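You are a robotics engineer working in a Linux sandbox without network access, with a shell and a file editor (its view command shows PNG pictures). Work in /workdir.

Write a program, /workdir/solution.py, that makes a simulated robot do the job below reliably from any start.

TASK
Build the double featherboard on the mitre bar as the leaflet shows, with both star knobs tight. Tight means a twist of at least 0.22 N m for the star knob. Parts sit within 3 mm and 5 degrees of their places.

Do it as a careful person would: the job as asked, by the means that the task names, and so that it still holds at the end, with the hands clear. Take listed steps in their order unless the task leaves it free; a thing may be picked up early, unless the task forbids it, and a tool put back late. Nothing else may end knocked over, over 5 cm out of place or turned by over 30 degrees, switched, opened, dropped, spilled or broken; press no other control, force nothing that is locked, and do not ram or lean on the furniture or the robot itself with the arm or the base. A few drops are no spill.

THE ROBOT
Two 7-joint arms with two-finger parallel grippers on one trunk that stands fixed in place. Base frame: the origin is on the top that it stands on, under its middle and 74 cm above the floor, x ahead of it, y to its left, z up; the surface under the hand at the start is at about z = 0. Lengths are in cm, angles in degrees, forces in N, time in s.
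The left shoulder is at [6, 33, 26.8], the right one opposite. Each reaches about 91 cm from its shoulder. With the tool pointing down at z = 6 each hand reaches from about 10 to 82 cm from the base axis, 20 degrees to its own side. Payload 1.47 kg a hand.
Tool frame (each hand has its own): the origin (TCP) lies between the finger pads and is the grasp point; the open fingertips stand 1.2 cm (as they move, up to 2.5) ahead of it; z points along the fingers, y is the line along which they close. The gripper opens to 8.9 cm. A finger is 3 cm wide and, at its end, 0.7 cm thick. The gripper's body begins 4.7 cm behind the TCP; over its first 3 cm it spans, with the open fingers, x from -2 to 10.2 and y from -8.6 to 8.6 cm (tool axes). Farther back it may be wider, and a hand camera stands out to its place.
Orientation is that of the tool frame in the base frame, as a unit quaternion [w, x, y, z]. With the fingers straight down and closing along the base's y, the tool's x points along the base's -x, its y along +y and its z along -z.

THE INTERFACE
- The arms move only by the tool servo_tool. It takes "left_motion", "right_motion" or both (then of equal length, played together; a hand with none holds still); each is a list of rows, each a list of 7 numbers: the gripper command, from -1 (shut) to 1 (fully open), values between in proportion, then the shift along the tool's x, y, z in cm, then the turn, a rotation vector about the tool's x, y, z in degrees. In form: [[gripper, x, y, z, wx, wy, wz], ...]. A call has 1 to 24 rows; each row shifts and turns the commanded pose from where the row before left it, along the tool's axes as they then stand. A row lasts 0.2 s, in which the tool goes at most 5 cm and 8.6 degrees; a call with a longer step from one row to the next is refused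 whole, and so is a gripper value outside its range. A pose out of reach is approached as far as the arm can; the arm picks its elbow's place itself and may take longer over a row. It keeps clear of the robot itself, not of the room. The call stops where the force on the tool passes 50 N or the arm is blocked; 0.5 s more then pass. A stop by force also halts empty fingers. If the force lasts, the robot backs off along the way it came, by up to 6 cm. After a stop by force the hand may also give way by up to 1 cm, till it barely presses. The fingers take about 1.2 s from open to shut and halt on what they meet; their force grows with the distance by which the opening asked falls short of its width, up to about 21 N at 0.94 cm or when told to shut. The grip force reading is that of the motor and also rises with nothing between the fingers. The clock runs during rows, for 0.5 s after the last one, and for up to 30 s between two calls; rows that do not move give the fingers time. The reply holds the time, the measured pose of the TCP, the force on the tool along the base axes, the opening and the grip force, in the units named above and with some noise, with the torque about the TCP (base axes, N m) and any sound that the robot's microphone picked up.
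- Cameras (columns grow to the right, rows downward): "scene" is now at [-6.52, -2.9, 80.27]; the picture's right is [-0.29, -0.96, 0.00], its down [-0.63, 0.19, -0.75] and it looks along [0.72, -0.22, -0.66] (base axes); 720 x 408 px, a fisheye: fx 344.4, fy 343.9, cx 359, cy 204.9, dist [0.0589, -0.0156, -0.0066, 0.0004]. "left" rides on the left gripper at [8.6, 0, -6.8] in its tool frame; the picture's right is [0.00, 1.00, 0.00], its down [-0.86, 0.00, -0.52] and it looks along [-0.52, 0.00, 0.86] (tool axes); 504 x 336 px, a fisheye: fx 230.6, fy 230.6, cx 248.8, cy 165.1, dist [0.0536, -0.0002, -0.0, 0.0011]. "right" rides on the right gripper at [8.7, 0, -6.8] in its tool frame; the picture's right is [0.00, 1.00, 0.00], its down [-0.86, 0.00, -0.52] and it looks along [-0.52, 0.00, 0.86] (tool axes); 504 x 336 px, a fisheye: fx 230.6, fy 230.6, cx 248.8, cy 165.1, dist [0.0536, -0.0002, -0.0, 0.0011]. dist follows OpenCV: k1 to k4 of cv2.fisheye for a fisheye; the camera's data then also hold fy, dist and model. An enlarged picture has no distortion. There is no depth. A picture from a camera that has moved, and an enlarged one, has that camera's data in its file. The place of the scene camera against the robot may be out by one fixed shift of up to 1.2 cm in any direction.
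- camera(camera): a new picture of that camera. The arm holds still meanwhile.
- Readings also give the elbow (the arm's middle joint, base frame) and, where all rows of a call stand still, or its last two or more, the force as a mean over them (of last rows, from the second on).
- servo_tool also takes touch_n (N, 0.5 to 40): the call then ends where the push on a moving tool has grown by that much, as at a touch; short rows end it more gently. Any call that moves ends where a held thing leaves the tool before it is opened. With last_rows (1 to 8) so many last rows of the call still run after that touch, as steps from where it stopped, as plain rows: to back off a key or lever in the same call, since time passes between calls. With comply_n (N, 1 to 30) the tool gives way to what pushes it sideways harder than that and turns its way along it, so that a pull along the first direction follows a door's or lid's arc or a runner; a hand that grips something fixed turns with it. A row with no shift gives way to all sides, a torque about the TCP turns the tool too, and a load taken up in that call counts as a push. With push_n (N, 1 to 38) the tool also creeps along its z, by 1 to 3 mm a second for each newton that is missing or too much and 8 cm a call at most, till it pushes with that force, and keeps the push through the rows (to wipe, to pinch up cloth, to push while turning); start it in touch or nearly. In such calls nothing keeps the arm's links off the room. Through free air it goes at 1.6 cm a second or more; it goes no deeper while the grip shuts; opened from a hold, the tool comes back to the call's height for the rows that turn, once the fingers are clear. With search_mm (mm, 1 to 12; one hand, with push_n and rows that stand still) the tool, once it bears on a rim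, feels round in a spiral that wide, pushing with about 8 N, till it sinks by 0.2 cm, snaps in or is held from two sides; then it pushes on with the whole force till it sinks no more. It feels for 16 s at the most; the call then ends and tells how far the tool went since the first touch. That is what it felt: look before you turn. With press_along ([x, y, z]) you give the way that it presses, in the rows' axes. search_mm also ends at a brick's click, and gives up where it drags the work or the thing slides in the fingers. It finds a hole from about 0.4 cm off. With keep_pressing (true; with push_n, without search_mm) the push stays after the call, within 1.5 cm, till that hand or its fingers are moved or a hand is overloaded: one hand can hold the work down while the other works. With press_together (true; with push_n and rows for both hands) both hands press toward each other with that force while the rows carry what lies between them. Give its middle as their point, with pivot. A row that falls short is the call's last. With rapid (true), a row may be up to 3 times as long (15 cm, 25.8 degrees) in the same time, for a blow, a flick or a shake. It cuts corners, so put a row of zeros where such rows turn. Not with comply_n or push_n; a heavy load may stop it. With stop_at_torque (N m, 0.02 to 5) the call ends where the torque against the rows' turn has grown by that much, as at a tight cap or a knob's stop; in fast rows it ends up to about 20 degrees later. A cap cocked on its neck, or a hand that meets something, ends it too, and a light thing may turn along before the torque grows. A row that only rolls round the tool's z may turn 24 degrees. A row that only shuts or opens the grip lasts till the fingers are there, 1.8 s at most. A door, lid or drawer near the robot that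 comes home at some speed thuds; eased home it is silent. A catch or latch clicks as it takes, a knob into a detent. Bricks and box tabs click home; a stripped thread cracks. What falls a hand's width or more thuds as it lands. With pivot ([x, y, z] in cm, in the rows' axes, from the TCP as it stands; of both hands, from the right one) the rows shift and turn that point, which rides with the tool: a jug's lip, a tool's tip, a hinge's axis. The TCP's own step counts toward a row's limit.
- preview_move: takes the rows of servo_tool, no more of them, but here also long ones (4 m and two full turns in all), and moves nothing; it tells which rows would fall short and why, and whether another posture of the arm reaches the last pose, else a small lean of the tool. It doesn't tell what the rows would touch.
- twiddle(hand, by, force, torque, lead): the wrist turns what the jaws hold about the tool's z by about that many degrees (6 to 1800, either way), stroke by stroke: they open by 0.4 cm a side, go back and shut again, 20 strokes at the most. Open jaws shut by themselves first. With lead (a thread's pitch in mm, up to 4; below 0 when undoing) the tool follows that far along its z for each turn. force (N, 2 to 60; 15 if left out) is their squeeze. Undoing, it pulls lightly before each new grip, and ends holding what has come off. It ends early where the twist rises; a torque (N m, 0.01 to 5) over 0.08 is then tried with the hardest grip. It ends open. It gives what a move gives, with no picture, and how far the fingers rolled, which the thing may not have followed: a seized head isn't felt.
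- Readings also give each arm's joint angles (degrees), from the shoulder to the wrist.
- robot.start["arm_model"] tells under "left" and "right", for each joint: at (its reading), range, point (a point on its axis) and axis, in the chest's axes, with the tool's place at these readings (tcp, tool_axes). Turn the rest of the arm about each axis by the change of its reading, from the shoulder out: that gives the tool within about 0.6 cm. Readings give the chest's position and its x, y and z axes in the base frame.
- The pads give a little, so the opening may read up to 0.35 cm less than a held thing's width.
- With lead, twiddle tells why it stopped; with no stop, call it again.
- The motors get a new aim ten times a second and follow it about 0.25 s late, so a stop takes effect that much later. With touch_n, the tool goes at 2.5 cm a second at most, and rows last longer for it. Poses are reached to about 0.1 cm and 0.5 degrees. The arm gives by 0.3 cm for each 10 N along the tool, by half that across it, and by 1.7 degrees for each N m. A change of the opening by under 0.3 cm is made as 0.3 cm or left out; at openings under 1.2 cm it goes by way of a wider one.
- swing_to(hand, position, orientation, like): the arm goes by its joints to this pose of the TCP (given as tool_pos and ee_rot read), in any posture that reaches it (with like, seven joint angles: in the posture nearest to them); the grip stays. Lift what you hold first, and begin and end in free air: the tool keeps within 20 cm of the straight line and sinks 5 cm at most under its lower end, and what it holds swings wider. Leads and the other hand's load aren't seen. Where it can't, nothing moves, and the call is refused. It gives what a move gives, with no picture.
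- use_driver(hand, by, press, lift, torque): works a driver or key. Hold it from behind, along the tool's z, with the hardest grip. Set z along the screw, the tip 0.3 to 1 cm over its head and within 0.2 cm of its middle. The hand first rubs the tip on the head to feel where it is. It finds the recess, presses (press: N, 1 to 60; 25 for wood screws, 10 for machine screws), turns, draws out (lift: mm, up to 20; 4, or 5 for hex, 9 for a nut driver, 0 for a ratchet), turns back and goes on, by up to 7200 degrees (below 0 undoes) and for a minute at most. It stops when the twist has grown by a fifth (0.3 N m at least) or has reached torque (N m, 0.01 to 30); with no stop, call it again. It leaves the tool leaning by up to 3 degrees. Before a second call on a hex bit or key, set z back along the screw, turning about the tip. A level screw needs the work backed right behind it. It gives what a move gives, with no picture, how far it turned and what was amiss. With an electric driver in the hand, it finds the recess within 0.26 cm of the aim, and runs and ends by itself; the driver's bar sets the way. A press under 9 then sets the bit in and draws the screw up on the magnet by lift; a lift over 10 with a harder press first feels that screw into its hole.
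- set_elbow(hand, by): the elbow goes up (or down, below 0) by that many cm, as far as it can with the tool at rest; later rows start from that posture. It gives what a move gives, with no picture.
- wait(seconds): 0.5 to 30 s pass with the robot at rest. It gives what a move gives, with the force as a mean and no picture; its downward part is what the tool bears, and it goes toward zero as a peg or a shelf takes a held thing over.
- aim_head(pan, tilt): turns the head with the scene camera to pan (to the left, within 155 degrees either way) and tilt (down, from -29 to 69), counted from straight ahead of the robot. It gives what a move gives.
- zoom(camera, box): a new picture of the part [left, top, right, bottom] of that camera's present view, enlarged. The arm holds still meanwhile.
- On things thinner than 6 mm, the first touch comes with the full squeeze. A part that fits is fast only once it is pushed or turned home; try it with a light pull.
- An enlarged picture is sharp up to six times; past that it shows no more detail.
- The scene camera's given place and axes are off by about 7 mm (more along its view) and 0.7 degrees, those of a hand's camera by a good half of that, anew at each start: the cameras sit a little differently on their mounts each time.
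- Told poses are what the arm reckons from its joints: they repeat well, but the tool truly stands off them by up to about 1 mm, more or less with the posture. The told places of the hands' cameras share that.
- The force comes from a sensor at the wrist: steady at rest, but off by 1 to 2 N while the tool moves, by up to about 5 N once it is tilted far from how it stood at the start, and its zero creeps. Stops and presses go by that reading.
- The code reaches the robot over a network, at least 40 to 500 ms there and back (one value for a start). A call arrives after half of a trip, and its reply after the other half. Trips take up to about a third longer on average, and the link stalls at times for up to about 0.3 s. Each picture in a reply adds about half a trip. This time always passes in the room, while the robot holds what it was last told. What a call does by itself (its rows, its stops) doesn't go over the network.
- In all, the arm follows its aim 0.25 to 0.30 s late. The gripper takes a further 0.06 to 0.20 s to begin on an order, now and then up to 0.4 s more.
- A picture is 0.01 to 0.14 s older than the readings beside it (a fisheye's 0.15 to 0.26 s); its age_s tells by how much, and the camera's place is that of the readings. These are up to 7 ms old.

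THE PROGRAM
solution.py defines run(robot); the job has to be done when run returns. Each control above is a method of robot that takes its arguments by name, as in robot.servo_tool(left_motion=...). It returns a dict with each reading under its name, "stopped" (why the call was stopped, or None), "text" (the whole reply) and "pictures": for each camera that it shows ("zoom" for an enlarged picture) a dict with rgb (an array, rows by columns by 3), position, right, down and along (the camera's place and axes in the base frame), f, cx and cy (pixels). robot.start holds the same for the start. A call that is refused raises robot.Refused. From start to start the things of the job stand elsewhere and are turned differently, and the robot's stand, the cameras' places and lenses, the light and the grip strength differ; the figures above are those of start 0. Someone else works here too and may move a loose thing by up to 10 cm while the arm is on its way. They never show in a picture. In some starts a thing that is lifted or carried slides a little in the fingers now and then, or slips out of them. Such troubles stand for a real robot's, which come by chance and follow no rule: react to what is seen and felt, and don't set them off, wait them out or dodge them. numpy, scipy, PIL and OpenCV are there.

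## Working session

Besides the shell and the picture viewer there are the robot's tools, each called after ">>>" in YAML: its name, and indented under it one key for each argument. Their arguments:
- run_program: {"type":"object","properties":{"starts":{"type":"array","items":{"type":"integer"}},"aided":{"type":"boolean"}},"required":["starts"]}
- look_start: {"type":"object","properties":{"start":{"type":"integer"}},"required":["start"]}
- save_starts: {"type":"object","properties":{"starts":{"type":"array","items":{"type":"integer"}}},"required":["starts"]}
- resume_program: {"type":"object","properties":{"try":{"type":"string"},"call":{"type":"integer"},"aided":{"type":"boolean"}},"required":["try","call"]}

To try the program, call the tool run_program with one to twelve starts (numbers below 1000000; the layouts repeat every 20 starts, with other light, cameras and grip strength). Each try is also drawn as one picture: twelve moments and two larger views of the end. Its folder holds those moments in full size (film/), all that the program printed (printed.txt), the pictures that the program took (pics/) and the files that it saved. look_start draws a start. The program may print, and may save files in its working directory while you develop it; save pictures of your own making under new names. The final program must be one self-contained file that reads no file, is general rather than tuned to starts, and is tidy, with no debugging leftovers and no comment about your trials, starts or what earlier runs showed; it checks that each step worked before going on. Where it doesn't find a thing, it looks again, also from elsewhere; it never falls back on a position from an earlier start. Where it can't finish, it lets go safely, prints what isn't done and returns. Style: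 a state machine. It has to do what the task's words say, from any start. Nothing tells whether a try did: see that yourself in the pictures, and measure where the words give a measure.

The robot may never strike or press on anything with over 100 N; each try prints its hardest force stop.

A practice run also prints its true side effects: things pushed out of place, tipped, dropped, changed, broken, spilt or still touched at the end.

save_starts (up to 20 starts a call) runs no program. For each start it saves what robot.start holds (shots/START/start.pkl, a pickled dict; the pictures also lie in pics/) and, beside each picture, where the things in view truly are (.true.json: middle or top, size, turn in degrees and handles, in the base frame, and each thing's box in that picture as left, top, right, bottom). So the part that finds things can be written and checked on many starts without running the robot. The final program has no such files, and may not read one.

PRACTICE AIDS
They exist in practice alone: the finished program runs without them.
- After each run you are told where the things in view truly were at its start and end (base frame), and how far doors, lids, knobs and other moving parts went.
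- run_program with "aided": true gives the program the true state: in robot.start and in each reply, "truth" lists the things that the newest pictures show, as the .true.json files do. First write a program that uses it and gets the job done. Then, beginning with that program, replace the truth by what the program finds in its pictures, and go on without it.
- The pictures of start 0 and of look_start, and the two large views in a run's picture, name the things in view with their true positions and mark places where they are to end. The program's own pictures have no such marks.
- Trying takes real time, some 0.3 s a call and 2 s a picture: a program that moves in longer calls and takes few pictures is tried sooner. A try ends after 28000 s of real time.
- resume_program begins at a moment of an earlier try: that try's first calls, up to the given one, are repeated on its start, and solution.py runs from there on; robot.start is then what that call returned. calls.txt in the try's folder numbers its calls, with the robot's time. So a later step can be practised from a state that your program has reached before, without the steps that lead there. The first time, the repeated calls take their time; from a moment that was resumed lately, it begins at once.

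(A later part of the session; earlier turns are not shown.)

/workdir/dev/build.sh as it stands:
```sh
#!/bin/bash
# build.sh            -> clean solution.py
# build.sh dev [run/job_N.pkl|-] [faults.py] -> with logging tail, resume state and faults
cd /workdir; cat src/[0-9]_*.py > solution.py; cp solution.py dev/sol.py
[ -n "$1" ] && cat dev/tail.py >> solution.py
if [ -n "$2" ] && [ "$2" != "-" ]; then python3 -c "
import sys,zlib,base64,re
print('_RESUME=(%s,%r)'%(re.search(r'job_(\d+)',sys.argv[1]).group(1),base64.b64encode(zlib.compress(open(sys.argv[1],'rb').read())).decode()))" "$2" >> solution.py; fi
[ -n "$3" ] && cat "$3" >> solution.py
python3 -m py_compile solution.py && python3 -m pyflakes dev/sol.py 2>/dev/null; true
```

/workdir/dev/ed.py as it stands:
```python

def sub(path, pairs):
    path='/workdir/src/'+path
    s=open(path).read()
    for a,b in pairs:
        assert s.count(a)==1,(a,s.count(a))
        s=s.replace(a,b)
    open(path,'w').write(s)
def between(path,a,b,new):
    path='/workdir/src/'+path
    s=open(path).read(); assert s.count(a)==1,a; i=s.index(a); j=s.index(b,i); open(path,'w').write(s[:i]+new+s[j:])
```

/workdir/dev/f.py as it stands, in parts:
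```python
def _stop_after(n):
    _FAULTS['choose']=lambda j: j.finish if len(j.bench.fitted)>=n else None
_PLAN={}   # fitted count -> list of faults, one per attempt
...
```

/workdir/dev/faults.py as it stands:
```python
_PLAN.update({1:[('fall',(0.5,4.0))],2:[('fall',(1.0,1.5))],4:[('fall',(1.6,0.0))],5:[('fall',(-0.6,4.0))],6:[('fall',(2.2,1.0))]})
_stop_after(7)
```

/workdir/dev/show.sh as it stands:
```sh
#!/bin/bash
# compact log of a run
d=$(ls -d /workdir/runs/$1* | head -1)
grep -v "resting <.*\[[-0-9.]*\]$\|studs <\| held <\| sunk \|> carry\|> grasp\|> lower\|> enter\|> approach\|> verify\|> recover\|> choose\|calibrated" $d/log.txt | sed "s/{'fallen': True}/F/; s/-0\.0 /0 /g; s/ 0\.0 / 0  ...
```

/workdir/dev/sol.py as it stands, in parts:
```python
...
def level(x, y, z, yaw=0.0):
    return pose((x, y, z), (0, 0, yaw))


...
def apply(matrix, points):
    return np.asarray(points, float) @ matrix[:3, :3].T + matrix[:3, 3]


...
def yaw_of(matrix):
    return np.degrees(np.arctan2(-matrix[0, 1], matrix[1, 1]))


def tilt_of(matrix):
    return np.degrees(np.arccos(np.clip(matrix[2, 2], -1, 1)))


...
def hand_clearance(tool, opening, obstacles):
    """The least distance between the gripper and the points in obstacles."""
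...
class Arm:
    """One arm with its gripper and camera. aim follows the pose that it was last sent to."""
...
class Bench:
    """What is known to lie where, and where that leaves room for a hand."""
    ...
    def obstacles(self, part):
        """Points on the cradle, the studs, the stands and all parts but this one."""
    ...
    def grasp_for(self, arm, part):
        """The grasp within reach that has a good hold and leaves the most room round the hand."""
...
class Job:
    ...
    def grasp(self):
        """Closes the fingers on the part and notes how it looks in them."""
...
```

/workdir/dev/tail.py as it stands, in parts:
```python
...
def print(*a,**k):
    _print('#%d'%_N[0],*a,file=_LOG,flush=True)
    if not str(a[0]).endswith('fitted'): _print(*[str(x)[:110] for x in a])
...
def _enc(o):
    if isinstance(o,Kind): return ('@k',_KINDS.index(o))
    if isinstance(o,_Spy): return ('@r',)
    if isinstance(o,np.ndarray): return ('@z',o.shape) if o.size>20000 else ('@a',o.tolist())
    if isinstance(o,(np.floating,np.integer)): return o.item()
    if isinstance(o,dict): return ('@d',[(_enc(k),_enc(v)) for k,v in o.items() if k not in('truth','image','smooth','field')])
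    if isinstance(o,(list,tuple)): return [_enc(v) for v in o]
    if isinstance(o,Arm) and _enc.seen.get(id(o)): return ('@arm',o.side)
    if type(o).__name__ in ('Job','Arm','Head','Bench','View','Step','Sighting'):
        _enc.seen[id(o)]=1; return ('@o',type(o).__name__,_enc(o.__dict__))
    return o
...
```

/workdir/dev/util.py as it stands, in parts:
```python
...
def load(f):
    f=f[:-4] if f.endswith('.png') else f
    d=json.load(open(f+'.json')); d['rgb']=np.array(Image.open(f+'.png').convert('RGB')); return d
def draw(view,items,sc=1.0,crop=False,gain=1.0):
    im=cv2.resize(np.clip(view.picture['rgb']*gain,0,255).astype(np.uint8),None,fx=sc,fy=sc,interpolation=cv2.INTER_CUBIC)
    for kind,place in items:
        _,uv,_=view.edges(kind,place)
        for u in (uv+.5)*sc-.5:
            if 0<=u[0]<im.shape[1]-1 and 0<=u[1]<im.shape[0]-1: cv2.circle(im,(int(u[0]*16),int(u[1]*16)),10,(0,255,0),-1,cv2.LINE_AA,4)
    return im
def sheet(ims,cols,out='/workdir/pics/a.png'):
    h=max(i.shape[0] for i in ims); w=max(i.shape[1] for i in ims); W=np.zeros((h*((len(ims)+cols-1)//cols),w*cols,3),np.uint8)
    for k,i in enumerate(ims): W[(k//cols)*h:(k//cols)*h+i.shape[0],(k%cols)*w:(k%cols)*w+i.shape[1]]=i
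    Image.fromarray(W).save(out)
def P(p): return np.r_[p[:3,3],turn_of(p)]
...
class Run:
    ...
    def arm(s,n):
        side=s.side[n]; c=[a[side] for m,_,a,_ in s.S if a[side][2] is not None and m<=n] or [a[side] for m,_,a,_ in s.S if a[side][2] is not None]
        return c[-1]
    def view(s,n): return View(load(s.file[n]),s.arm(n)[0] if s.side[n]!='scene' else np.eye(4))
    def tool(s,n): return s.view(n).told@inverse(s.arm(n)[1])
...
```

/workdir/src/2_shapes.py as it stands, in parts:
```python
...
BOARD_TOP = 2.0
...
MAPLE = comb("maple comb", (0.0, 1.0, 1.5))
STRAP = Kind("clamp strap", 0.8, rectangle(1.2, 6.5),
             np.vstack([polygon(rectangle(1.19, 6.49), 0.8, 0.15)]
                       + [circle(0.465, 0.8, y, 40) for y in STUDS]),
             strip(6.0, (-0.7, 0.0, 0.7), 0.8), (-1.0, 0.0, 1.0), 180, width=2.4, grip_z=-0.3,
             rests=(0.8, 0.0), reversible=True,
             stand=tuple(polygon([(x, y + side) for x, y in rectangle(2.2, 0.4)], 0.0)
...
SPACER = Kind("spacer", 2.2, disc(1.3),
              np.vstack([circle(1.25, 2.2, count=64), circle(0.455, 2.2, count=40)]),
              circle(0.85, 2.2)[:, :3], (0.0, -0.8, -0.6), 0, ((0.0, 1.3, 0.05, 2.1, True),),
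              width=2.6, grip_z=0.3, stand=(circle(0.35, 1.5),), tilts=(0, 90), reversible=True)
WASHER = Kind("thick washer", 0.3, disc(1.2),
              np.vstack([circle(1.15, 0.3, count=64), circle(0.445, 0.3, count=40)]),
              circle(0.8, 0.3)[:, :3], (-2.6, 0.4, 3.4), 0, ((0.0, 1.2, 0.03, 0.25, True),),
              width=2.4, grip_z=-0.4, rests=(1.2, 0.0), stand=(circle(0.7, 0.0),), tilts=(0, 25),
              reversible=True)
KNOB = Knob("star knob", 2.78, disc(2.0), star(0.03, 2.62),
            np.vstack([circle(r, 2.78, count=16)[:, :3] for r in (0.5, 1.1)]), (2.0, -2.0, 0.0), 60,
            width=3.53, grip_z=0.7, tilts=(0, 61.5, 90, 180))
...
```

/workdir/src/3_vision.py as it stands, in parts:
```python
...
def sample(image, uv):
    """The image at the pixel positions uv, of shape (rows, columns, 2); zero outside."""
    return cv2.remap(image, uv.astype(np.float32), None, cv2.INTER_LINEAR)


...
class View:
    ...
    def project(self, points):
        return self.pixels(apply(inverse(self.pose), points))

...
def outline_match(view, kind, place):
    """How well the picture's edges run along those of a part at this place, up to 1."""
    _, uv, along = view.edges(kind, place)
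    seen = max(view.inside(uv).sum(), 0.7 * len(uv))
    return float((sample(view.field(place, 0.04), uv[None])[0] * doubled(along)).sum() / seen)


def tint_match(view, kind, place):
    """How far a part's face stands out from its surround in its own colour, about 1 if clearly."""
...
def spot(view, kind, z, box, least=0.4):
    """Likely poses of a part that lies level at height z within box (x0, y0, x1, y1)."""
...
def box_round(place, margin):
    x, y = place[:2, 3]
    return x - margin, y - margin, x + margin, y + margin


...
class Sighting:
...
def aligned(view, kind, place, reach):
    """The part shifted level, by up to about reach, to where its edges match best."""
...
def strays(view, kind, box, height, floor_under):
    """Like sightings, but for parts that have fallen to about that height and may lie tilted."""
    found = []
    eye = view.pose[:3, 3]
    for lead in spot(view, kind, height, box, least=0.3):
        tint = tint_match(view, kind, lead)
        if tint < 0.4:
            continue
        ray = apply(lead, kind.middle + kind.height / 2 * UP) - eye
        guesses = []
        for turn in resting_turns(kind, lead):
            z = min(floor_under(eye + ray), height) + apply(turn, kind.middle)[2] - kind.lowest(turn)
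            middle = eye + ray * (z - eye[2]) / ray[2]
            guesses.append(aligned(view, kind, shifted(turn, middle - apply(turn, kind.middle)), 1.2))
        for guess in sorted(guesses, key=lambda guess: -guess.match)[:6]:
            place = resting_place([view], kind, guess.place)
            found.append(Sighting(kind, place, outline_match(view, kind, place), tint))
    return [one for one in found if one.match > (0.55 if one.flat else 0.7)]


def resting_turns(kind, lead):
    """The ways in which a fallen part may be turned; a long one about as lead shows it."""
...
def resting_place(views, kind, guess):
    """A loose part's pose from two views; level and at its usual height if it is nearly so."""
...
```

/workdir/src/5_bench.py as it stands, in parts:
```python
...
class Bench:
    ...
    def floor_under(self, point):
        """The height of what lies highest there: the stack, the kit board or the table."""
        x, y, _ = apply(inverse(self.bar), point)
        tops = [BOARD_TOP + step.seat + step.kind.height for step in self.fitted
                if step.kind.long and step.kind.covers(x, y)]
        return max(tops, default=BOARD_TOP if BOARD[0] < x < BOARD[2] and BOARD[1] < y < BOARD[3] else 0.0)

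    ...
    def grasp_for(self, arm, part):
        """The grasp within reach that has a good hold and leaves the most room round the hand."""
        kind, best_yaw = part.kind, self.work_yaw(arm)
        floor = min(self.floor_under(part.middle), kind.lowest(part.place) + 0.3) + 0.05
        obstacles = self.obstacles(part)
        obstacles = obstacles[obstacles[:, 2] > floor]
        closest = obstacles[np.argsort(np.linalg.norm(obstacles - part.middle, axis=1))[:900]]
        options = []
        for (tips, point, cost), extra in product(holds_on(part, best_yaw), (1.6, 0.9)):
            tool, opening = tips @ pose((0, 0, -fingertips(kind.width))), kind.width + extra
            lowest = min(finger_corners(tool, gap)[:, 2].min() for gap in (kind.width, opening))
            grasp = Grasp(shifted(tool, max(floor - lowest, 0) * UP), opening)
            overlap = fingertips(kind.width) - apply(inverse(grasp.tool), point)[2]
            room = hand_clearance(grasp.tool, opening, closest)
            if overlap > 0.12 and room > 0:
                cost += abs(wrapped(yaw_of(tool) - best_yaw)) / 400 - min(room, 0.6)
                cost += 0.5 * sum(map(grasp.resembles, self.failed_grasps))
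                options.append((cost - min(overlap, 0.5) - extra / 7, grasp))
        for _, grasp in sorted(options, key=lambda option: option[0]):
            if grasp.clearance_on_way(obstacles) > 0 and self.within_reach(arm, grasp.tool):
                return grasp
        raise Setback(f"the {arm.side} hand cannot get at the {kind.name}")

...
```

```bash
cd /workdir/dev && python3 t_plan.py | cut -c1-130 | head -16; cat > t_plan2.py <<'E'
from util import *
import time,types
s=pickle.load(open(sorted(glob.glob('/workdir/shots/*/start.pkl'))[0],'rb'))
robot=types.SimpleNamespace(start=s)
R=Arm(robot,'right')
for n,k,x,y,z,w in [(1,SPACER,0.5,-0.4,4.53,0),(2,SPACER,0.8,6,4.53,0),(2,SPACER,0.0,-1.8,4.53,0),(5,WASHER,2.5,-3.6,8.33,0),(5,WASHER,-0.7,-0.6,9.13,0),(5,WASHER,0,-2.8,9.13,0),(4,STRAP,1.65,0,8.33,0),(8,KNOB,0,0,9.13,0),(7,KNOB,0.3,-13,2.0,0),(7,WASHER,-4.2,3,2.0,0),(7,WASHER,4.5,0,2.0,0),(3,MAPLE,2.4,-1,4.53,0)]:
    b=Bench(); b.bar=level(28.5,2,2,0); b.fitted=b.todo[:n]
    p=Sighting(k,level(28.5+x,2+y,z,w),1); t=time.time()
    try:
        g=b.grasp_for(R,p); print(k.name[:6],x,y,g.tool[:3,3].round(2),'yaw',round(yaw_of(g.tool)),'tilt',round(180-tilt_of(g.tool)),g.opening,round(hand_clearance(g.tool,g.opening,b.obstacles(p)),2),'%.1fs'%(time.time()-t))
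    except Setback as e: print(k.name,x,y,e)
E
python3 t_plan2.py
```

```text
walnut 0 [41.7  11.38  4.27] 94 lean 0 7.2 [0.   1.2  2.27] (array([-3.789, -6.253,  0.   ]), 11.73) rest [42.5 12.   4.3] 90 0 ti
maple  0 [ 41.7  -37.86   4.27] -93 lean 0 7.2 [ 0.   -1.2   2.27] (array([-1.895,  4.626,  0.   ]), 11.73) rest [ 42.5 -38.    4.
clamp  0 [ 40.5  -13.     4.97] -90 lean 0 4.0 [0.   0.   2.17] (array([-0.632,  0.237,  0.   ]), 11.73) rest [ 40.5 -14.    4.2] 
spacer 0 [31.5   7.    4.76] 90 lean 0 4.2 [0.   0.   2.76] (array([-1.737, -8.974,  0.   ]), 11.73) rest [30.5  6.   4.8] 120 0 t
spacer 0 [31.5  13.    4.76] 90 lean 0 4.2 [0.   0.   2.76] (array([ -2.053, -14.711,   0.   ]), 11.73) rest [30.5 12.   4.8] 120 
thick  0 [25.    7.    5.27] 90 lean 0 4.0 [0.   0.   2.07] (array([ 2.026, -8.974,  0.   ]), 11.73) rest [24.5  8.   4.1] 90 0 ti
thick  0 [25.   13.    5.27] 90 lean 0 4.0 [0.   0.   2.07] (array([  2.395, -14.711,   0.   ]), 11.73) rest [24.5 12.   4.1] 90 0
star k 0 [ 29.5 -33.    5.1] -80 lean 0 5.1 [-0.   0.   3.1] (array([-0.053,  1.289,  0.   ]), 11.73) rest [ 28.5 -34.    5.1] -90
star k 0 [ 29.5 -40.5   5.1] -70 lean 0 5.1 [0.  0.  3.1] (array([-0.263,  8.421,  0.   ]), 11.73) rest [ 28.5 -40.    5.1] -90 0 
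thick  0 [24.    3.    4.52] 90 lean 0 4.0 [-0.    0.    2.52] (array([ 2.132, -5.447,  0.   ]), 11.73) rest [24.5  2.   4.5] 90 0
spacer 90 [35.94  0.97  4.87] 30 lean -20 4.2 [0.49 0.   1.54]  rest [44.5 -0.6  4.6] 90 172 tips 2.16 0.1 0.7
star k 90 [ 23.56 -24.5    5.16] -80 lean -20 5.1 [-1.91  0.    2.18]  rest [ 46.5 -27.2   4.8] -90 8 tips 2.39 0.1 11.4
star k 180 [ 35.8  -25.87   4.82] -80 lean -20 5.1 [-1.06  0.    0.43]  rest [ 37.1 -27.1   5.5] -60 98 tips 3.01 0.1 0.3
star k 61 [ 22.57 -46.52   5.32] 20 lean 10 5.1 [-1.92 -0.    2.15]  rest [ 21.4 -46.6   4.9] -150 9 tips 2.41 0.2 0.3
thick  25 [24.09 19.03  4.99] 75 lean 25 4.0 [-1.   -0.01  2.29] (array([  3.316, -20.263,   0.   ]), 11.73) rest [24.5 19.   4.3]
walnut 0 [41.7  31.38  4.27] 94 lean 0 7.2 [-0.    1.2   2.27] (array([-3.789, -6.253,  0.   ]), 11.73) rest [42.5 32.   4.3] 90 0
spacer 0.5 -0.4 [29.    1.6   7.29] yaw -90 tilt 0 4.2 0.41 0.2s
spacer 0.8 6 [29.3   8.    7.29] yaw -90 tilt 0 4.2 0.41 0.2s
spacer 0.0 -1.8 [28.5   0.2   7.29] yaw -90 tilt 0 4.2 0.41 0.2s
thick  2.5 -3.6 [31.9  -1.6  10.85] yaw 0 tilt 0 4.0 0.16 0.3s
thick  -0.7 -0.6 [27.8   1.4  11.65] yaw -90 tilt 0 4.0 0.18 0.2s
thick  0 -2.8 [28.5  -0.8  11.65] yaw -90 tilt 0 4.0 0.81 0.2s
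clamp  1.65 0 [30.15  2.   10.85] yaw -90 tilt 0 4.0 0.16 0.1s
star k 0 0 [28.5   2.   12.23] yaw -90 tilt 0 5.13 1.64 0.1s
star k 0.3 -13 [ 28.8  -12.3    4.91] yaw -90 tilt 10 5.13 0.49 0.2s
thick  -4.2 3 [23.4   5.    4.52] yaw 0 tilt 0 4.0 0.7 0.4s
thick washer 4.5 0 the right hand cannot get at the thick washer
maple  2.4 -1 [32.1  1.   6.8] yaw -90 tilt 0 7.199999999999999 0.5 0.1s
```

>>> resume_program:
  try: "runs/013_start0"
  call: 82
  aided: true

```text
start 0: the program crashed; ended at 162 s after 0 calls; force stops 0; side effects: none; picture: runs/024_start0/film.png
truly, at the start (base frame, cm): walnut comb middle [41.7, 26.3, 2.8], turned -86.0 degrees; maple comb middle [41.7, -22.8, 2.8], turned -93.0 degrees; clamp strap middle [40.5, 2.0, 3.2], turned -90.0 degrees; spacer middle [31.5, 22.0, 3.1], turned -90.0 degrees; thick washer middle [25.0, 22.0, 3.3], turned -90.0 degrees; spacer middle [31.5, 28.0, 3.1], turned -90.0 degrees; thick washer middle [25.0, 28.0, 3.3], turned -90.0 degrees; star knob middle [29.5, -18.0, 3.4], turned -90.0 degrees; star knob middle [29.5, -25.5, 3.4], turned -90.0 degrees; mitre bar middle [28.5, 2.0, 6.1], turned -90.0 degrees; featherboard kit board middle [34.5, 2.0, 1.8], turned -90.0 degrees; featherboard leaflet middle [63.6, 7.9, 13.3], turned -88.0 degrees
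truly, at the end (base frame, cm): walnut comb middle [29.7, 1.2, 3.7], turned -90.0 degrees; maple comb middle [41.7, -22.8, 2.8], turned -93.0 degrees; clamp strap middle [40.5, 2.0, 3.2], turned -90.0 degrees; spacer middle [31.5, 22.0, 3.1], turned -90.0 degrees; thick washer middle [25.0, 22.0, 3.3], turned -90.0 degrees; spacer middle [31.5, 28.0, 3.1], turned -90.0 degrees; thick washer middle [25.0, 28.0, 3.3], turned -90.0 degrees; star knob middle [29.5, -18.0, 3.4], turned -90.0 degrees; star knob middle [29.5, -25.5, 3.4], turned -90.0 degrees; mitre bar middle [28.5, 2.0, 6.1], turned -90.0 degrees; featherboard kit board middle [34.5, 2.0, 1.8], turned -90.0 degrees; featherboard leaflet middle [63.6, 7.9, 13.3], turned -88.0 degrees
Traceback (most recent call last):
  File "solution.py", line 1762, in run
    else: j=Job(s)
            ~~~^^^
  File "solution.py", line 1193, in __init__
    self.arms = [Arm(robot, "left"), Arm(robot, "right")]
                 ~~~^^^^^^^^^^^^^^^
  File "solution.py", line 806, in __init__
    self.lens = View(robot.start["pictures"][side])
                     ~~~~~~~~~~~~~~~~~~~~~~~^^^^^^
KeyError: 'left'
```

```bash
cd /workdir && dev/build.sh dev runs/013_start0/job_82.pkl dev/f.py; wc -l dev/sol.py
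```

```text
1667 dev/sol.py
```

>>> resume_program:
  try: "runs/013_start0"
  call: 82
  aided: true

```text
start 0: the program crashed; ended at 968 s after 506 calls; force stops 0; side effects: none; picture: runs/025_start0/film.png
truly, at the start (base frame, cm): walnut comb middle [41.7, 26.3, 2.8], turned -86.0 degrees; maple comb middle [41.7, -22.8, 2.8], turned -93.0 degrees; clamp strap middle [40.5, 2.0, 3.2], turned -90.0 degrees; spacer middle [31.5, 22.0, 3.1], turned -90.0 degrees; thick washer middle [25.0, 22.0, 3.3], turned -90.0 degrees; spacer middle [31.5, 28.0, 3.1], turned -90.0 degrees; thick washer middle [25.0, 28.0, 3.3], turned -90.0 degrees; star knob middle [29.5, -18.0, 3.4], turned -90.0 degrees; star knob middle [29.5, -25.5, 3.4], turned -90.0 degrees; mitre bar middle [28.5, 2.0, 6.1], turned -90.0 degrees; featherboard kit board middle [34.5, 2.0, 1.8], turned -90.0 degrees; featherboard leaflet middle [63.6, 7.9, 13.3], turned -88.0 degrees
truly, at the end (base frame, cm): walnut comb middle [29.6, 1.2, 3.7], turned -90.0 degrees; maple comb middle [29.6, 1.2, 7.5], turned -90.0 degrees; clamp strap middle [28.4, 2.0, 8.7], turned -90.0 degrees; spacer middle [28.4, 6.5, 5.6], turned -90.0 degrees; thick washer middle [13.7, 8.5, 1.1], turned -66.0 degrees; spacer middle [28.4, -2.5, 5.6], turned -90.0 degrees; thick washer middle [25.0, 28.0, 3.3], turned -90.0 degrees; star knob middle [29.5, -18.0, 3.4], turned -90.0 degrees; star knob middle [29.5, -25.5, 3.4], turned -90.0 degrees; mitre bar middle [28.4, 2.0, 6.1], turned -90.0 degrees; featherboard kit board middle [34.5, 2.0, 1.8], turned -90.0 degrees; featherboard leaflet middle [63.6, 7.9, 13.3], turned -88.0 degrees
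the spacer slipped in the fingers or out of them
the spacer slipped in the fingers or out of them
the spacer is no longer where it was
the spacer is no longer where it was
the spacer is no longer where it was
the spacer is no longer where it was
the spacer is no longer where it was
the spacer is no longer where it was
the spacer is no longer where it was
no loose spacer is in sight
the clamp strap slipped in the fingers or out of them
the thick washer is no longer where it was
the thick washer slipped in the fingers or out of them
the fingers did not get hold of the thick washer
the thick washer is no longer where it was
Traceback (most recent call last):
  File "solution.py", line 1763, in run
    _J[0]=j; j.run(); print('max left elbow y',s.elbow)
             ~~~~~^^
  File "solution.py", line 1212, in run
    state = state()
  File "solution.py", line 1736, in g
    _enc.seen={}; _pk.dump(_enc(self),open('job_%d.pkl'%_N[0],'wb'))
                  ~~~~~~~~^^^^^^^^^^^^^^^^^^^^^^^^^^^^^^^^^^^^^^^^^^
_pickle.PicklingError: Can't pickle <class '<run_path>.Grasp'>: import of module '<run_path>' failed
```

```bash
cd /workdir && sed -i "s/'Step','Sighting')/'Step','Sighting','Grasp')/" dev/tail.py; dev/show.sh 025 200 | grep -v "loose  \[\(maple\|clamp\|star\)\|loose  \[\]\|> survey\|loose F \[\]" | cut -c1-135 | sed -n '1,22p;/clamp strap fitted/,$p' | head -64; python3 - <<'E'
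import re
last=None
for l in open('/workdir/runs/025_start0/trace.txt'):
    if re.match(r'\d+ ',l): n=l.split()[0]
    elif 'truth' in l:
        t=[x[1:] for x in eval(l.split('truth')[1]) if x[0] in('spacer','thick washer') and x[1][1]<19]
        for x in t:
            if str(x) not in (last or ''): print(n,x); last=(last or '')+str(x)
E
```

```text
  #86 loose  [spacer<31.43 21.91 2.02|0 0 0.0> m0.92 t0.83]
  #91 resting <31.42 21.91 2.00|0 0 -0.0> [0.93 0.85]
  #100 FORCED [fall [0.50 4.00]]
#105 the spacer slipped in the fingers or out of them
  #112 verify <0.02 0.01 -0.01|0 0 -0.0> 0.00 absent: [0.00]
  #121 loose F [spacer<28.94 1.49 4.53|0 0 0.0> m0.91 t0.68]
  #126 resting <28.99 1.48 4.53|0 0 0.0> [0.78 0.81]
  #146 verify <-0.09 -0.06 -0.03|0 0 0.0> 0.77 absent: [0.00]
#146 spacer fitted
  #157 loose  [spacer<31.42 27.92 2.02|0 0 0.0> m0.91 t0.83]
  #162 resting <31.41 27.91 2.00|0 0 -0.0> [0.92 0.91]
  #171 FORCED [fall [1.00 1.50]]
#176 the spacer slipped in the fingers or out of them
  #183 verify <0.03 -0.01 -0.00|0 0 0.0> 0.05 absent: [0.11]
#193 the spacer is no longer where it was
#198 > search 
  #218 loose F [spacer<32.58 7.25 5.72|89.7 51.4 -91.9> m0.72 t1.29]
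#228 the spacer is no longer where it was
#233 > search 
  #243 loose F [spacer<25.54 21.54 2.00|0 0 -0.0> m0.62 t0.49]
#247 the spacer is no longer where it was
#252 > search 
#513 clamp strap fitted
#519 the thick washer is no longer where it was
  #524 loose  [thick <24.86 22.01 3.20|0 0 0.0> m0.85 t1.00 thick <25.38 28.48 2.01|0 0 0.0> m0.83 t0.85]
  #532 loose  [thick <24.92 21.92 3.10|0 0 0.0> m0.98 t1.33]
  #537 resting <24.91 21.90 3.20|0 0 0.0> [0.98 0.85]
  #537 resting <24.93 22.11 2.59|1.7 -0.1 0.0> [0.98 0.47]
  #537 resting <24.92 21.57 3.92|-0.6 -0.1 0.0> [0.93 0.45]
  #546 FORCED [fall [-0.60 4.00]]
#551 the thick washer slipped in the fingers or out of them
  #558 verify <-0.04 -0.02 0.00|0 0 0.0> 0.29 absent: [0.00]
  #567 loose F [thick <27.62 1.47 9.13|0 0 0.0> m0.95 t1.22]
  #572 resting <27.62 1.47 9.13|0 0 0.0> [0.94 0.86]
  #572 resting <27.62 1.47 9.13|0 0 0.0> [0.94 0.86]
#578 the fingers did not get hold of the thick washer
#583 the thick washer is no longer where it was
  #588 loose  [thick <25.38 28.48 2.01|0 0 0.0> m0.82 t0.83]
  #588 loose F [thick <25.38 28.48 2.01|0 0 0.0> m0.82 t0.83]
112 ([29.1, 1.5, 5.6], -90.0, 0)
135 ([28.4, 6.5, 12.8], -90.0, 0)
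146 ([28.4, 6.5, 5.6], -90.0, 0)
183 ([29.6, -0.9, 5.6], -90.0, 0)
409 ([28.4, 6.5, 5.6], -89.0, 0)
409 ([29.5, -0.9, 5.6], -90.0, 0)
414 ([28.5, -2.5, 12.8], -90.0, 1)
425 ([28.4, -2.5, 5.6], -90.0, 0)
558 ([27.7, 1.5, 9.3], -90.0, 0)
582 ([13.7, 8.5, 1.1], -66.0, 90)
```

```bash
cd /workdir && awk '$1>=572 && $1<=578' runs/025_start0/trace.txt | cut -c1-200; cd dev; cat > t_s.py <<'E'
from util import *
R=Run('025'); ks=[k for k in sorted(R.file) if 183<k<222]; print(ks,[R.side[k] for k in ks])
ims=[]
b=Bench(); b.bar=R.arm(ks[0])[2]; b.fitted=b.todo[:2]
truth=level(29.52,-0.92,4.53)
for n in (ks[0],ks[1],ks[4]):
    v=R.view(n); box=box_round(truth,3)
    leads=spot(v,SPACER,4.53,box,least=0.0)
    pl=resting_place([v],SPACER,aligned(v,SPACER,truth,.3).place)
    print(n,P(pl),round(outline_match(v,SPACER,pl),2),round(tint_match(v,SPACER,pl),2),[(l[:2,3].round(1),round(tint_match(v,SPACER,l),2)) for l in leads])
    for pts in (SPACER.face,SPACER.surround): print('   ',np.median(sample(v.smooth,v.project(apply(pl,pts))[None])[0],0))
    ims.append(draw(v,[(SPACER,pl)],sc=.8))
sheet(ims,3)
E
python3 t_s.py; cat t_tint.py | head -24
```

```text
572 zoom {'camera': 'right', 'box': [214, 147, 276, 201]}
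573 servo_tool right 945.7 [27.6, 1.45, 15.2] F [0.4, 0.4, 0.2] T [-0.04, 0.08, -0.01] w 4.0 e -29.5 j4 137.0 j7 -38.6 g 0.0  
574 servo_tool right 948.2 [27.62, 1.43, 11.64] F [0.3, 0.3, -0.1] T [-0.02, 0.06, -0.01] w 4.0 e -28.9 j4 139.5 j7 -34.9 g 0.1  
575 servo_tool right 949.7 [27.62, 1.43, 11.64] F [0.6, 0.2, -0.1] T [-0.01, 0.11, -0.01] w 0.0 e -28.9 j4 139.5 j7 -34.9 g 16.8  
576 servo_tool right 951.2 [27.62, 1.43, 11.64] F [0.5, 0.2, -0.1] T [-0.01, 0.1, 0.0] w 1.21 e -28.9 j4 139.5 j7 -34.9 g 0.0  
577 servo_tool right 952.1 [27.62, 1.43, 11.64] F [0.4, 0.2, -0.1] T [-0.01, 0.09, -0.01] w 1.21 e -28.9 j4 139.5 j7 -34.9 g 0.2  
578 servo_tool right 953.8 [27.62, 1.48, 15.99] F [0.5, 0.4, -0.1] T [-0.04, 0.09, -0.01] w 1.21 e -29.71 j4 136.3 j7 -39.1 g 0.2  
[189, 192, 193, 197, 198, 201, 205, 208, 211, 215, 218] ['right', 'right', 'right', 'scene', 'scene', 'right', 'left', 'left', 'left', 'right', 'right']
189 [29.46  -0.95   4.53   0.     0.     0.001] 0.82 0.12 [(array([29.5, -0.9]), -0.02), (array([30.7, -3.1]), 1.57), (array([30.8, -1.9]), 0.3), (array([29.3,  1.3]), 0.7)]
    [3.968 3.85  3.74 ]
    [4.35  4.002 3.733]
192 [29.426 -0.953  4.53   0.     0.     0.001] 0.93 -0.16 [(array([29.4, -0.9]), -0.19), (array([31.1, -2.4]), 0.17), (array([31. , -1.3]), 0.22), (array([30.9, -3.7]), 0.64)]
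    [4.387 4.274 4.149]
    [4.549 4.22  3.947]
198 [29.313 -0.97   4.53   0.     0.     0.   ] 0.01 0.0 [(array([27.7,  1.5]), 0.11), (array([28.7,  2.1]), 0.39), (array([28.6,  0.8]), 0.34), (array([27.3,  0.4]), 0.67)]
    [0. 0. 0.]
    [0. 0. 0.]
from util import *
for name in ('012_start0','012_start14','012_start3','010_start14'):
    r=Run(name); ns=[n for n in r.side if r.side[n]=='scene'][:4]
    bar=r.arm([n for n in r.side if r.side[n]=='left'][-1])[2]
    b=Bench(); b.bar=bar
    v=r.view(ns[3]); print(name,[(o.kind.name[:5],round(o.match,2),round(o.tint,2)) for o in b.loose_in(v,[SPACER,WASHER],b.halves()[1])])
    for k in (SPACER,WASHER,KNOB):
      print('  ',k.name,[[(o.middle.round(0).tolist(),round(o.match,2),round(o.tint,2)) for o in b.loose_in(r.view(n),[k],box,True)] for n,box in zip(ns[2:],b.halves())])
```

View /workdir/pics/a.png

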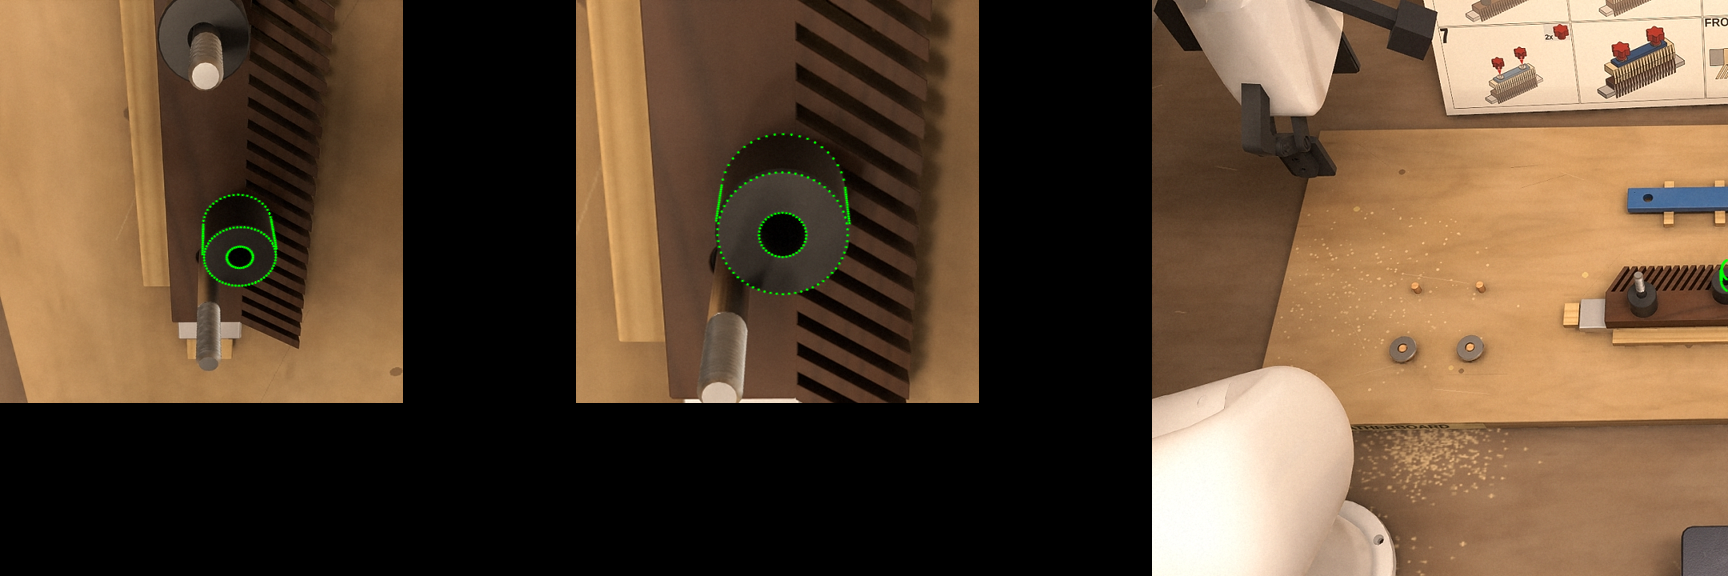

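```bash
cd /workdir/dev && cat > e.py <<'E'
from ed import *
sub('3_vision.py',[('''        if tint < 0.4:
            continue
        ray''','''        if tint < 0.4 and height == BOARD_TOP:
            continue
        ray'''),('''        for turn in resting_turns(kind, lead):
''','''        for turn in resting_turns(kind, lead) if tint > 0.4 else [level(0, 0, 0, yaw_of(lead))]:
'''),('''(0.55 if one.flat else 0.7)''','''(0.55 if one.flat and one.tint > 0.4 else 0.7)''')])
sub('5_bench.py',[('''                cost += 0.5 * sum(map(grasp.resembles, self.failed_grasps))
''','''                cost += 0.5 * sum(map(grasp.resembles, self.failed_grasps))
                if kind is WASHER:    # pinched where it overhangs, it flips away
                    cost += 0.5 * any(self.floor_under(part.middle + side * tool[:3, 1]) < floor - 0.4
                                      for side in (-1.3, 1.3))
''')])
E
python3 e.py; cat > faults.py <<'E'
_PLAN.update({0:[('fall',(2.0,4.0)),('fall',(4.0,8.0))],2:[('fall',(1.0,1.5))],3:[('fall',(1.0,-2.0)),('fall',(3.0,-6.0))],4:[('fall',(3.5,0.0))],5:[('fall',(-0.6,4.0))],6:[('fall',(2.2,1.0))]})
_stop_after(7)
E
cat flib.py faults.py > f.py; cd ..; dev/build.sh dev runs/013_start0/job_47.pkl dev/f.py
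```

```text
(no output)
```

>>> resume_program:
  try: "runs/013_start0"
  call: 47
  aided: true

```text
start 0: the program ran to its end; ended at 1726 s after 635 calls; force stops 0; side effects: none; picture: runs/026_start0/film.png
truly, at the start (base frame, cm): walnut comb middle [41.7, 26.3, 2.8], turned -86.0 degrees; maple comb middle [41.7, -22.8, 2.8], turned -93.0 degrees; clamp strap middle [40.5, 2.0, 3.2], turned -90.0 degrees; spacer middle [31.5, 22.0, 3.1], turned -90.0 degrees; thick washer middle [25.0, 22.0, 3.3], turned -90.0 degrees; spacer middle [31.5, 28.0, 3.1], turned -90.0 degrees; thick washer middle [25.0, 28.0, 3.3], turned -90.0 degrees; star knob middle [29.5, -18.0, 3.4], turned -90.0 degrees; star knob middle [29.5, -25.5, 3.4], turned -90.0 degrees; mitre bar middle [28.5, 2.0, 6.1], turned -90.0 degrees; featherboard kit board middle [34.5, 2.0, 1.8], turned -90.0 degrees; featherboard leaflet middle [63.6, 7.9, 13.3], turned -88.0 degrees
truly, at the end (base frame, cm): walnut comb middle [29.5, 1.2, 3.7], turned -90.0 degrees; maple comb middle [35.9, -0.8, 3.2], turned -91.0 degrees; clamp strap middle [40.5, 2.0, 3.2], turned -90.0 degrees; spacer middle [28.4, -2.5, 5.6], turned -90.0 degrees; thick washer middle [25.0, 22.0, 3.3], turned -90.0 degrees; spacer middle [28.3, 6.5, 5.6], turned -89.0 degrees; thick washer middle [25.0, 28.0, 3.3], turned -90.0 degrees; star knob middle [29.5, -18.0, 3.4], turned -90.0 degrees; star knob middle [29.5, -25.5, 3.4], turned -90.0 degrees; mitre bar middle [28.4, 2.0, 6.1], turned -90.0 degrees; featherboard kit board middle [34.5, 2.0, 1.8], turned -90.0 degrees; featherboard leaflet middle [63.6, 7.9, 13.3], turned -88.0 degrees
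the walnut comb slipped in the fingers or out of them
the right hand cannot get at the walnut comb
the walnut comb slipped in the fingers or out of them
the fingers did not get hold of the walnut comb
the spacer slipped in the fingers or out of them
the maple comb slipped in the fingers or out of them
the maple comb slipped in the fingers or out of them
the maple comb is no longer where it was
no loose maple comb is in sight
no loose maple comb is in sight
no loose maple comb is in sight
no loose maple comb is in sight
no loose maple comb is in sight
no loose maple comb is in sight
no loose maple comb is in sight
no loose maple comb is in sight
no loose maple comb is in sight
no loose maple comb is in sight
no loose maple comb is in sight
no loose maple comb is in sight
not done: maple comb, clamp strap, thick washer, thick washer, star knob, star knob
max left elbow y 41.31
```

```bash
cd /workdir && cat > dev/truth.py <<'E'
import re,sys,glob
seen={}
for l in open(glob.glob('/workdir/runs/%s*'%sys.argv[1])[0]+'/trace.txt'):
    if re.match(r'\d+ ',l): n=l.split()[0]
    elif 'truth' in l:
        for x in eval(l.split('truth')[1]):
            if any(k in x[0] for k in sys.argv[2:]):
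                key=(x[0],tuple(round(v/0.6) for v in x[1]),round(x[3]/5))
                if key not in seen: seen[key]=1; print(n,x[0][:6],*x[1:],end='; ')
print()
E
python3 dev/truth.py 026 walnut maple; dev/show.sh 026 200 | grep -v "loose  \[\(spacer\|thick\|clamp\|star\)\|loose  \[\]\|> survey\|loose F \[\]\|spacer\|> search\|in sight" | cut -c1-125 | head -48; awk '$2=="swing_to" || $2=="servo_tool" {for(i=1;i<=NF;i++) if($i=="e" && $(i+1)>37) print $1,$2,$3,$5,$6,$7,$(i+1)}' runs/026_start0/trace.txt | head -4; cd dev;  python3 - <<'E'
from util import *
R=Run('026'); L=open(R.R+'log.txt').read()
ns=[int(x) for x in re.findall(r'#(\d+) verify <.*> (?:-|0\.[0-3])',L)]
ks=sorted(R.file); pick=[ks[ks.index(n)+1] for n in ns if n<150 or n>240]; pick+=[k for k in ks if R.side[k]=='scene'][-2:-1]+ks[-7:-6]; print(pick)
sheet([cv2.resize(R.view(n).picture['rgb'],(380,380)) for n in pick],3)
E
```

```text
51 walnut [41.7, 26.3, 2.8] -86.0 0; 51 maple  [41.7, -22.8, 2.8] -93.0 0; 81 walnut [32.5, 5.3, 3.4] -92.0 12; 137 walnut [34.0, 9.3, 3.2] -94.0 8; 170 walnut [29.5, 1.1, 12.5] -90.0 0; 183 walnut [29.6, 1.2, 3.7] -90.0 0; 299 maple  [41.6, -22.8, 2.8] -93.0 0; 343 maple  [35.9, -0.8, 3.2] -91.0 170; 
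  #55 loose  [walnut<40.40 26.88 1.93|0 0 4.0> m0.95 t0.82]
  #60 resting <40.41 26.86 2.00|0 0 4.0> [0.95 0.95]
  #60 resting <40.16 27.73 0.00|0 0 4.0> [0.52 0.29]
  #69 FORCED [fall [2.00 4.00]]
#74 the walnut comb slipped in the fingers or out of them
  #81 verify <0.05 -0.01 -0.01|0 0 0.1> 0.22 absent: [0.19]
  #87 grasp_for <31.62 5.20 4.56|-15.7 15.7 88.8> 7.20
  #91 loose  [walnut<31.27 6.21 2.07|0 0 -1.9> m0.68 t1.11]
  #91 loose F [walnut<31.27 6.21 2.07|0 0 -1.9> m0.68 t1.11]
  #92 loose  [walnut<31.28 6.21 2.05|0 0 -1.9> m0.72 t1.10]
  #92 loose F [walnut<30.96 6.24 2.96|-0.2 13.7 -1.9> m0.83 t1.10]
#92 the right hand cannot get at the walnut comb
  #98 loose  [maple <40.36 -22.05 1.99|0 0 -2.9> m0.95 t1.52 clamp <40.79 1.94 2.02|0 0 0.1> m0.93 t1.28 star k<29.40 -18.08 
  #98 loose F [walnut<31.02 6.08 2.89|-0.6 11.9 -2.1> m0.89 t1.21]
  #102 grasp_for <33.14 4.55 4.56|-15.4 -15.9 -87.4> 7.20
  #106 loose  [walnut<31.27 6.60 1.96|0 0 -2.0> m0.60 t1.04]
  #106 loose F [walnut<30.98 5.75 3.08|1.3 15.7 -2.0> m0.71 t1.04]
  #106 grasp_for <32.71 4.75 5.06|-13.2 11.3 -87.3> 7.20
  #112 resting <31.04 5.89 2.69|1.6 12.4 -2.3> [0.72 0.77]
  #112 resting <31.26 6.25 2.00|0 0 -2.0> [0.56 0.36]
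  #112 resting <31.17 4.61 4.53|0 0 -2.2> [0.19 0.18]
  #112 grasp_for <32.60 4.53 5.03|-18.5 0.5 -85.9> 6.50
  #123 FORCED [fall [4.00 8.00]]
#128 the walnut comb slipped in the fingers or out of them
  #137 verify <0.02 0.02 -0.01|0 0 0.2> 0.19 absent: [0.24]
  #142 loose  [walnut<32.82 10.16 2.04|0 0 -4.0> m0.88 t0.87]
  #147 resting <32.82 10.17 2.00|0 0 -4.0> [0.87 0.66]
#151 the fingers did not get hold of the walnut comb
  #155 loose  [walnut<32.78 10.01 2.01|0 0 -3.9> m0.79 t0.75]
  #155 loose F [walnut<32.62 10.06 2.62|0.1 9.1 -3.9> m0.95 t0.75]
  #155 grasp_for <34.16 9.96 4.70|7.1 7.3 93.7> 7.20
  #161 resting <32.67 10.02 2.51|-0.5 7.2 -3.8> [0.95 0.92]
  #161 grasp_for <34.14 9.95 4.61|6.0 5.3 93.7> 7.20
  #183 verify <-0.01 -0.15 -0.04|0 0 0.2> 0.84 absent: [0.17]
#183 walnut comb fitted
  #193 resting <31.42 21.91 2.00|0 0 -0.0> [0.94 0.84]
  #215 verify <0.01 0.03 -0.03|0 0 -0.0> 0.73 absent: [0.00]
  #225 resting <31.41 27.89 2.00|0 0 0.0> [0.90 0.90]
  #234 FORCED [fall [1.00 1.50]]
  #248 verify <-0.03 0.03 0.01|0 0 -0.0> 0.01 absent: [0.06]
  #259 resting <29.34 8.33 4.53|0 0 -0.0> [0.57 0.63]
  #279 verify <-0.07 0.01 0.00|0 0 -0.0> 0.64 absent: [0.06]
  #290 loose  [maple <40.35 -21.99 1.91|0 0 -2.9> m0.99 t1.31]
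  #295 resting <40.36 -21.98 2.00|0 0 -2.9> [0.98 0.96]
  #295 resting <40.08 -22.54 0.00|0 0 -2.9> [0.49 0.28]
#301 the maple comb slipped in the fingers or out of them
  #312 verify <0.02 0.04 -0.00|0 0 -0.0> 0.23 absent: [0.18]
  #317 loose  [maple <40.37 -21.89 1.90|0 0 -2.5> m0.99 t1.29]
124 servo_tool left [33.59, 8.74, 13.92] 38.01
125 servo_tool left [33.62, 8.75, 13.9] 38.01
126 servo_tool left [33.61, 8.76, 13.9] 38.01
127 servo_tool left [33.64, 8.76, 17.9] 40.5
[87, 138, 249, 313, 344, 657, 661]
```

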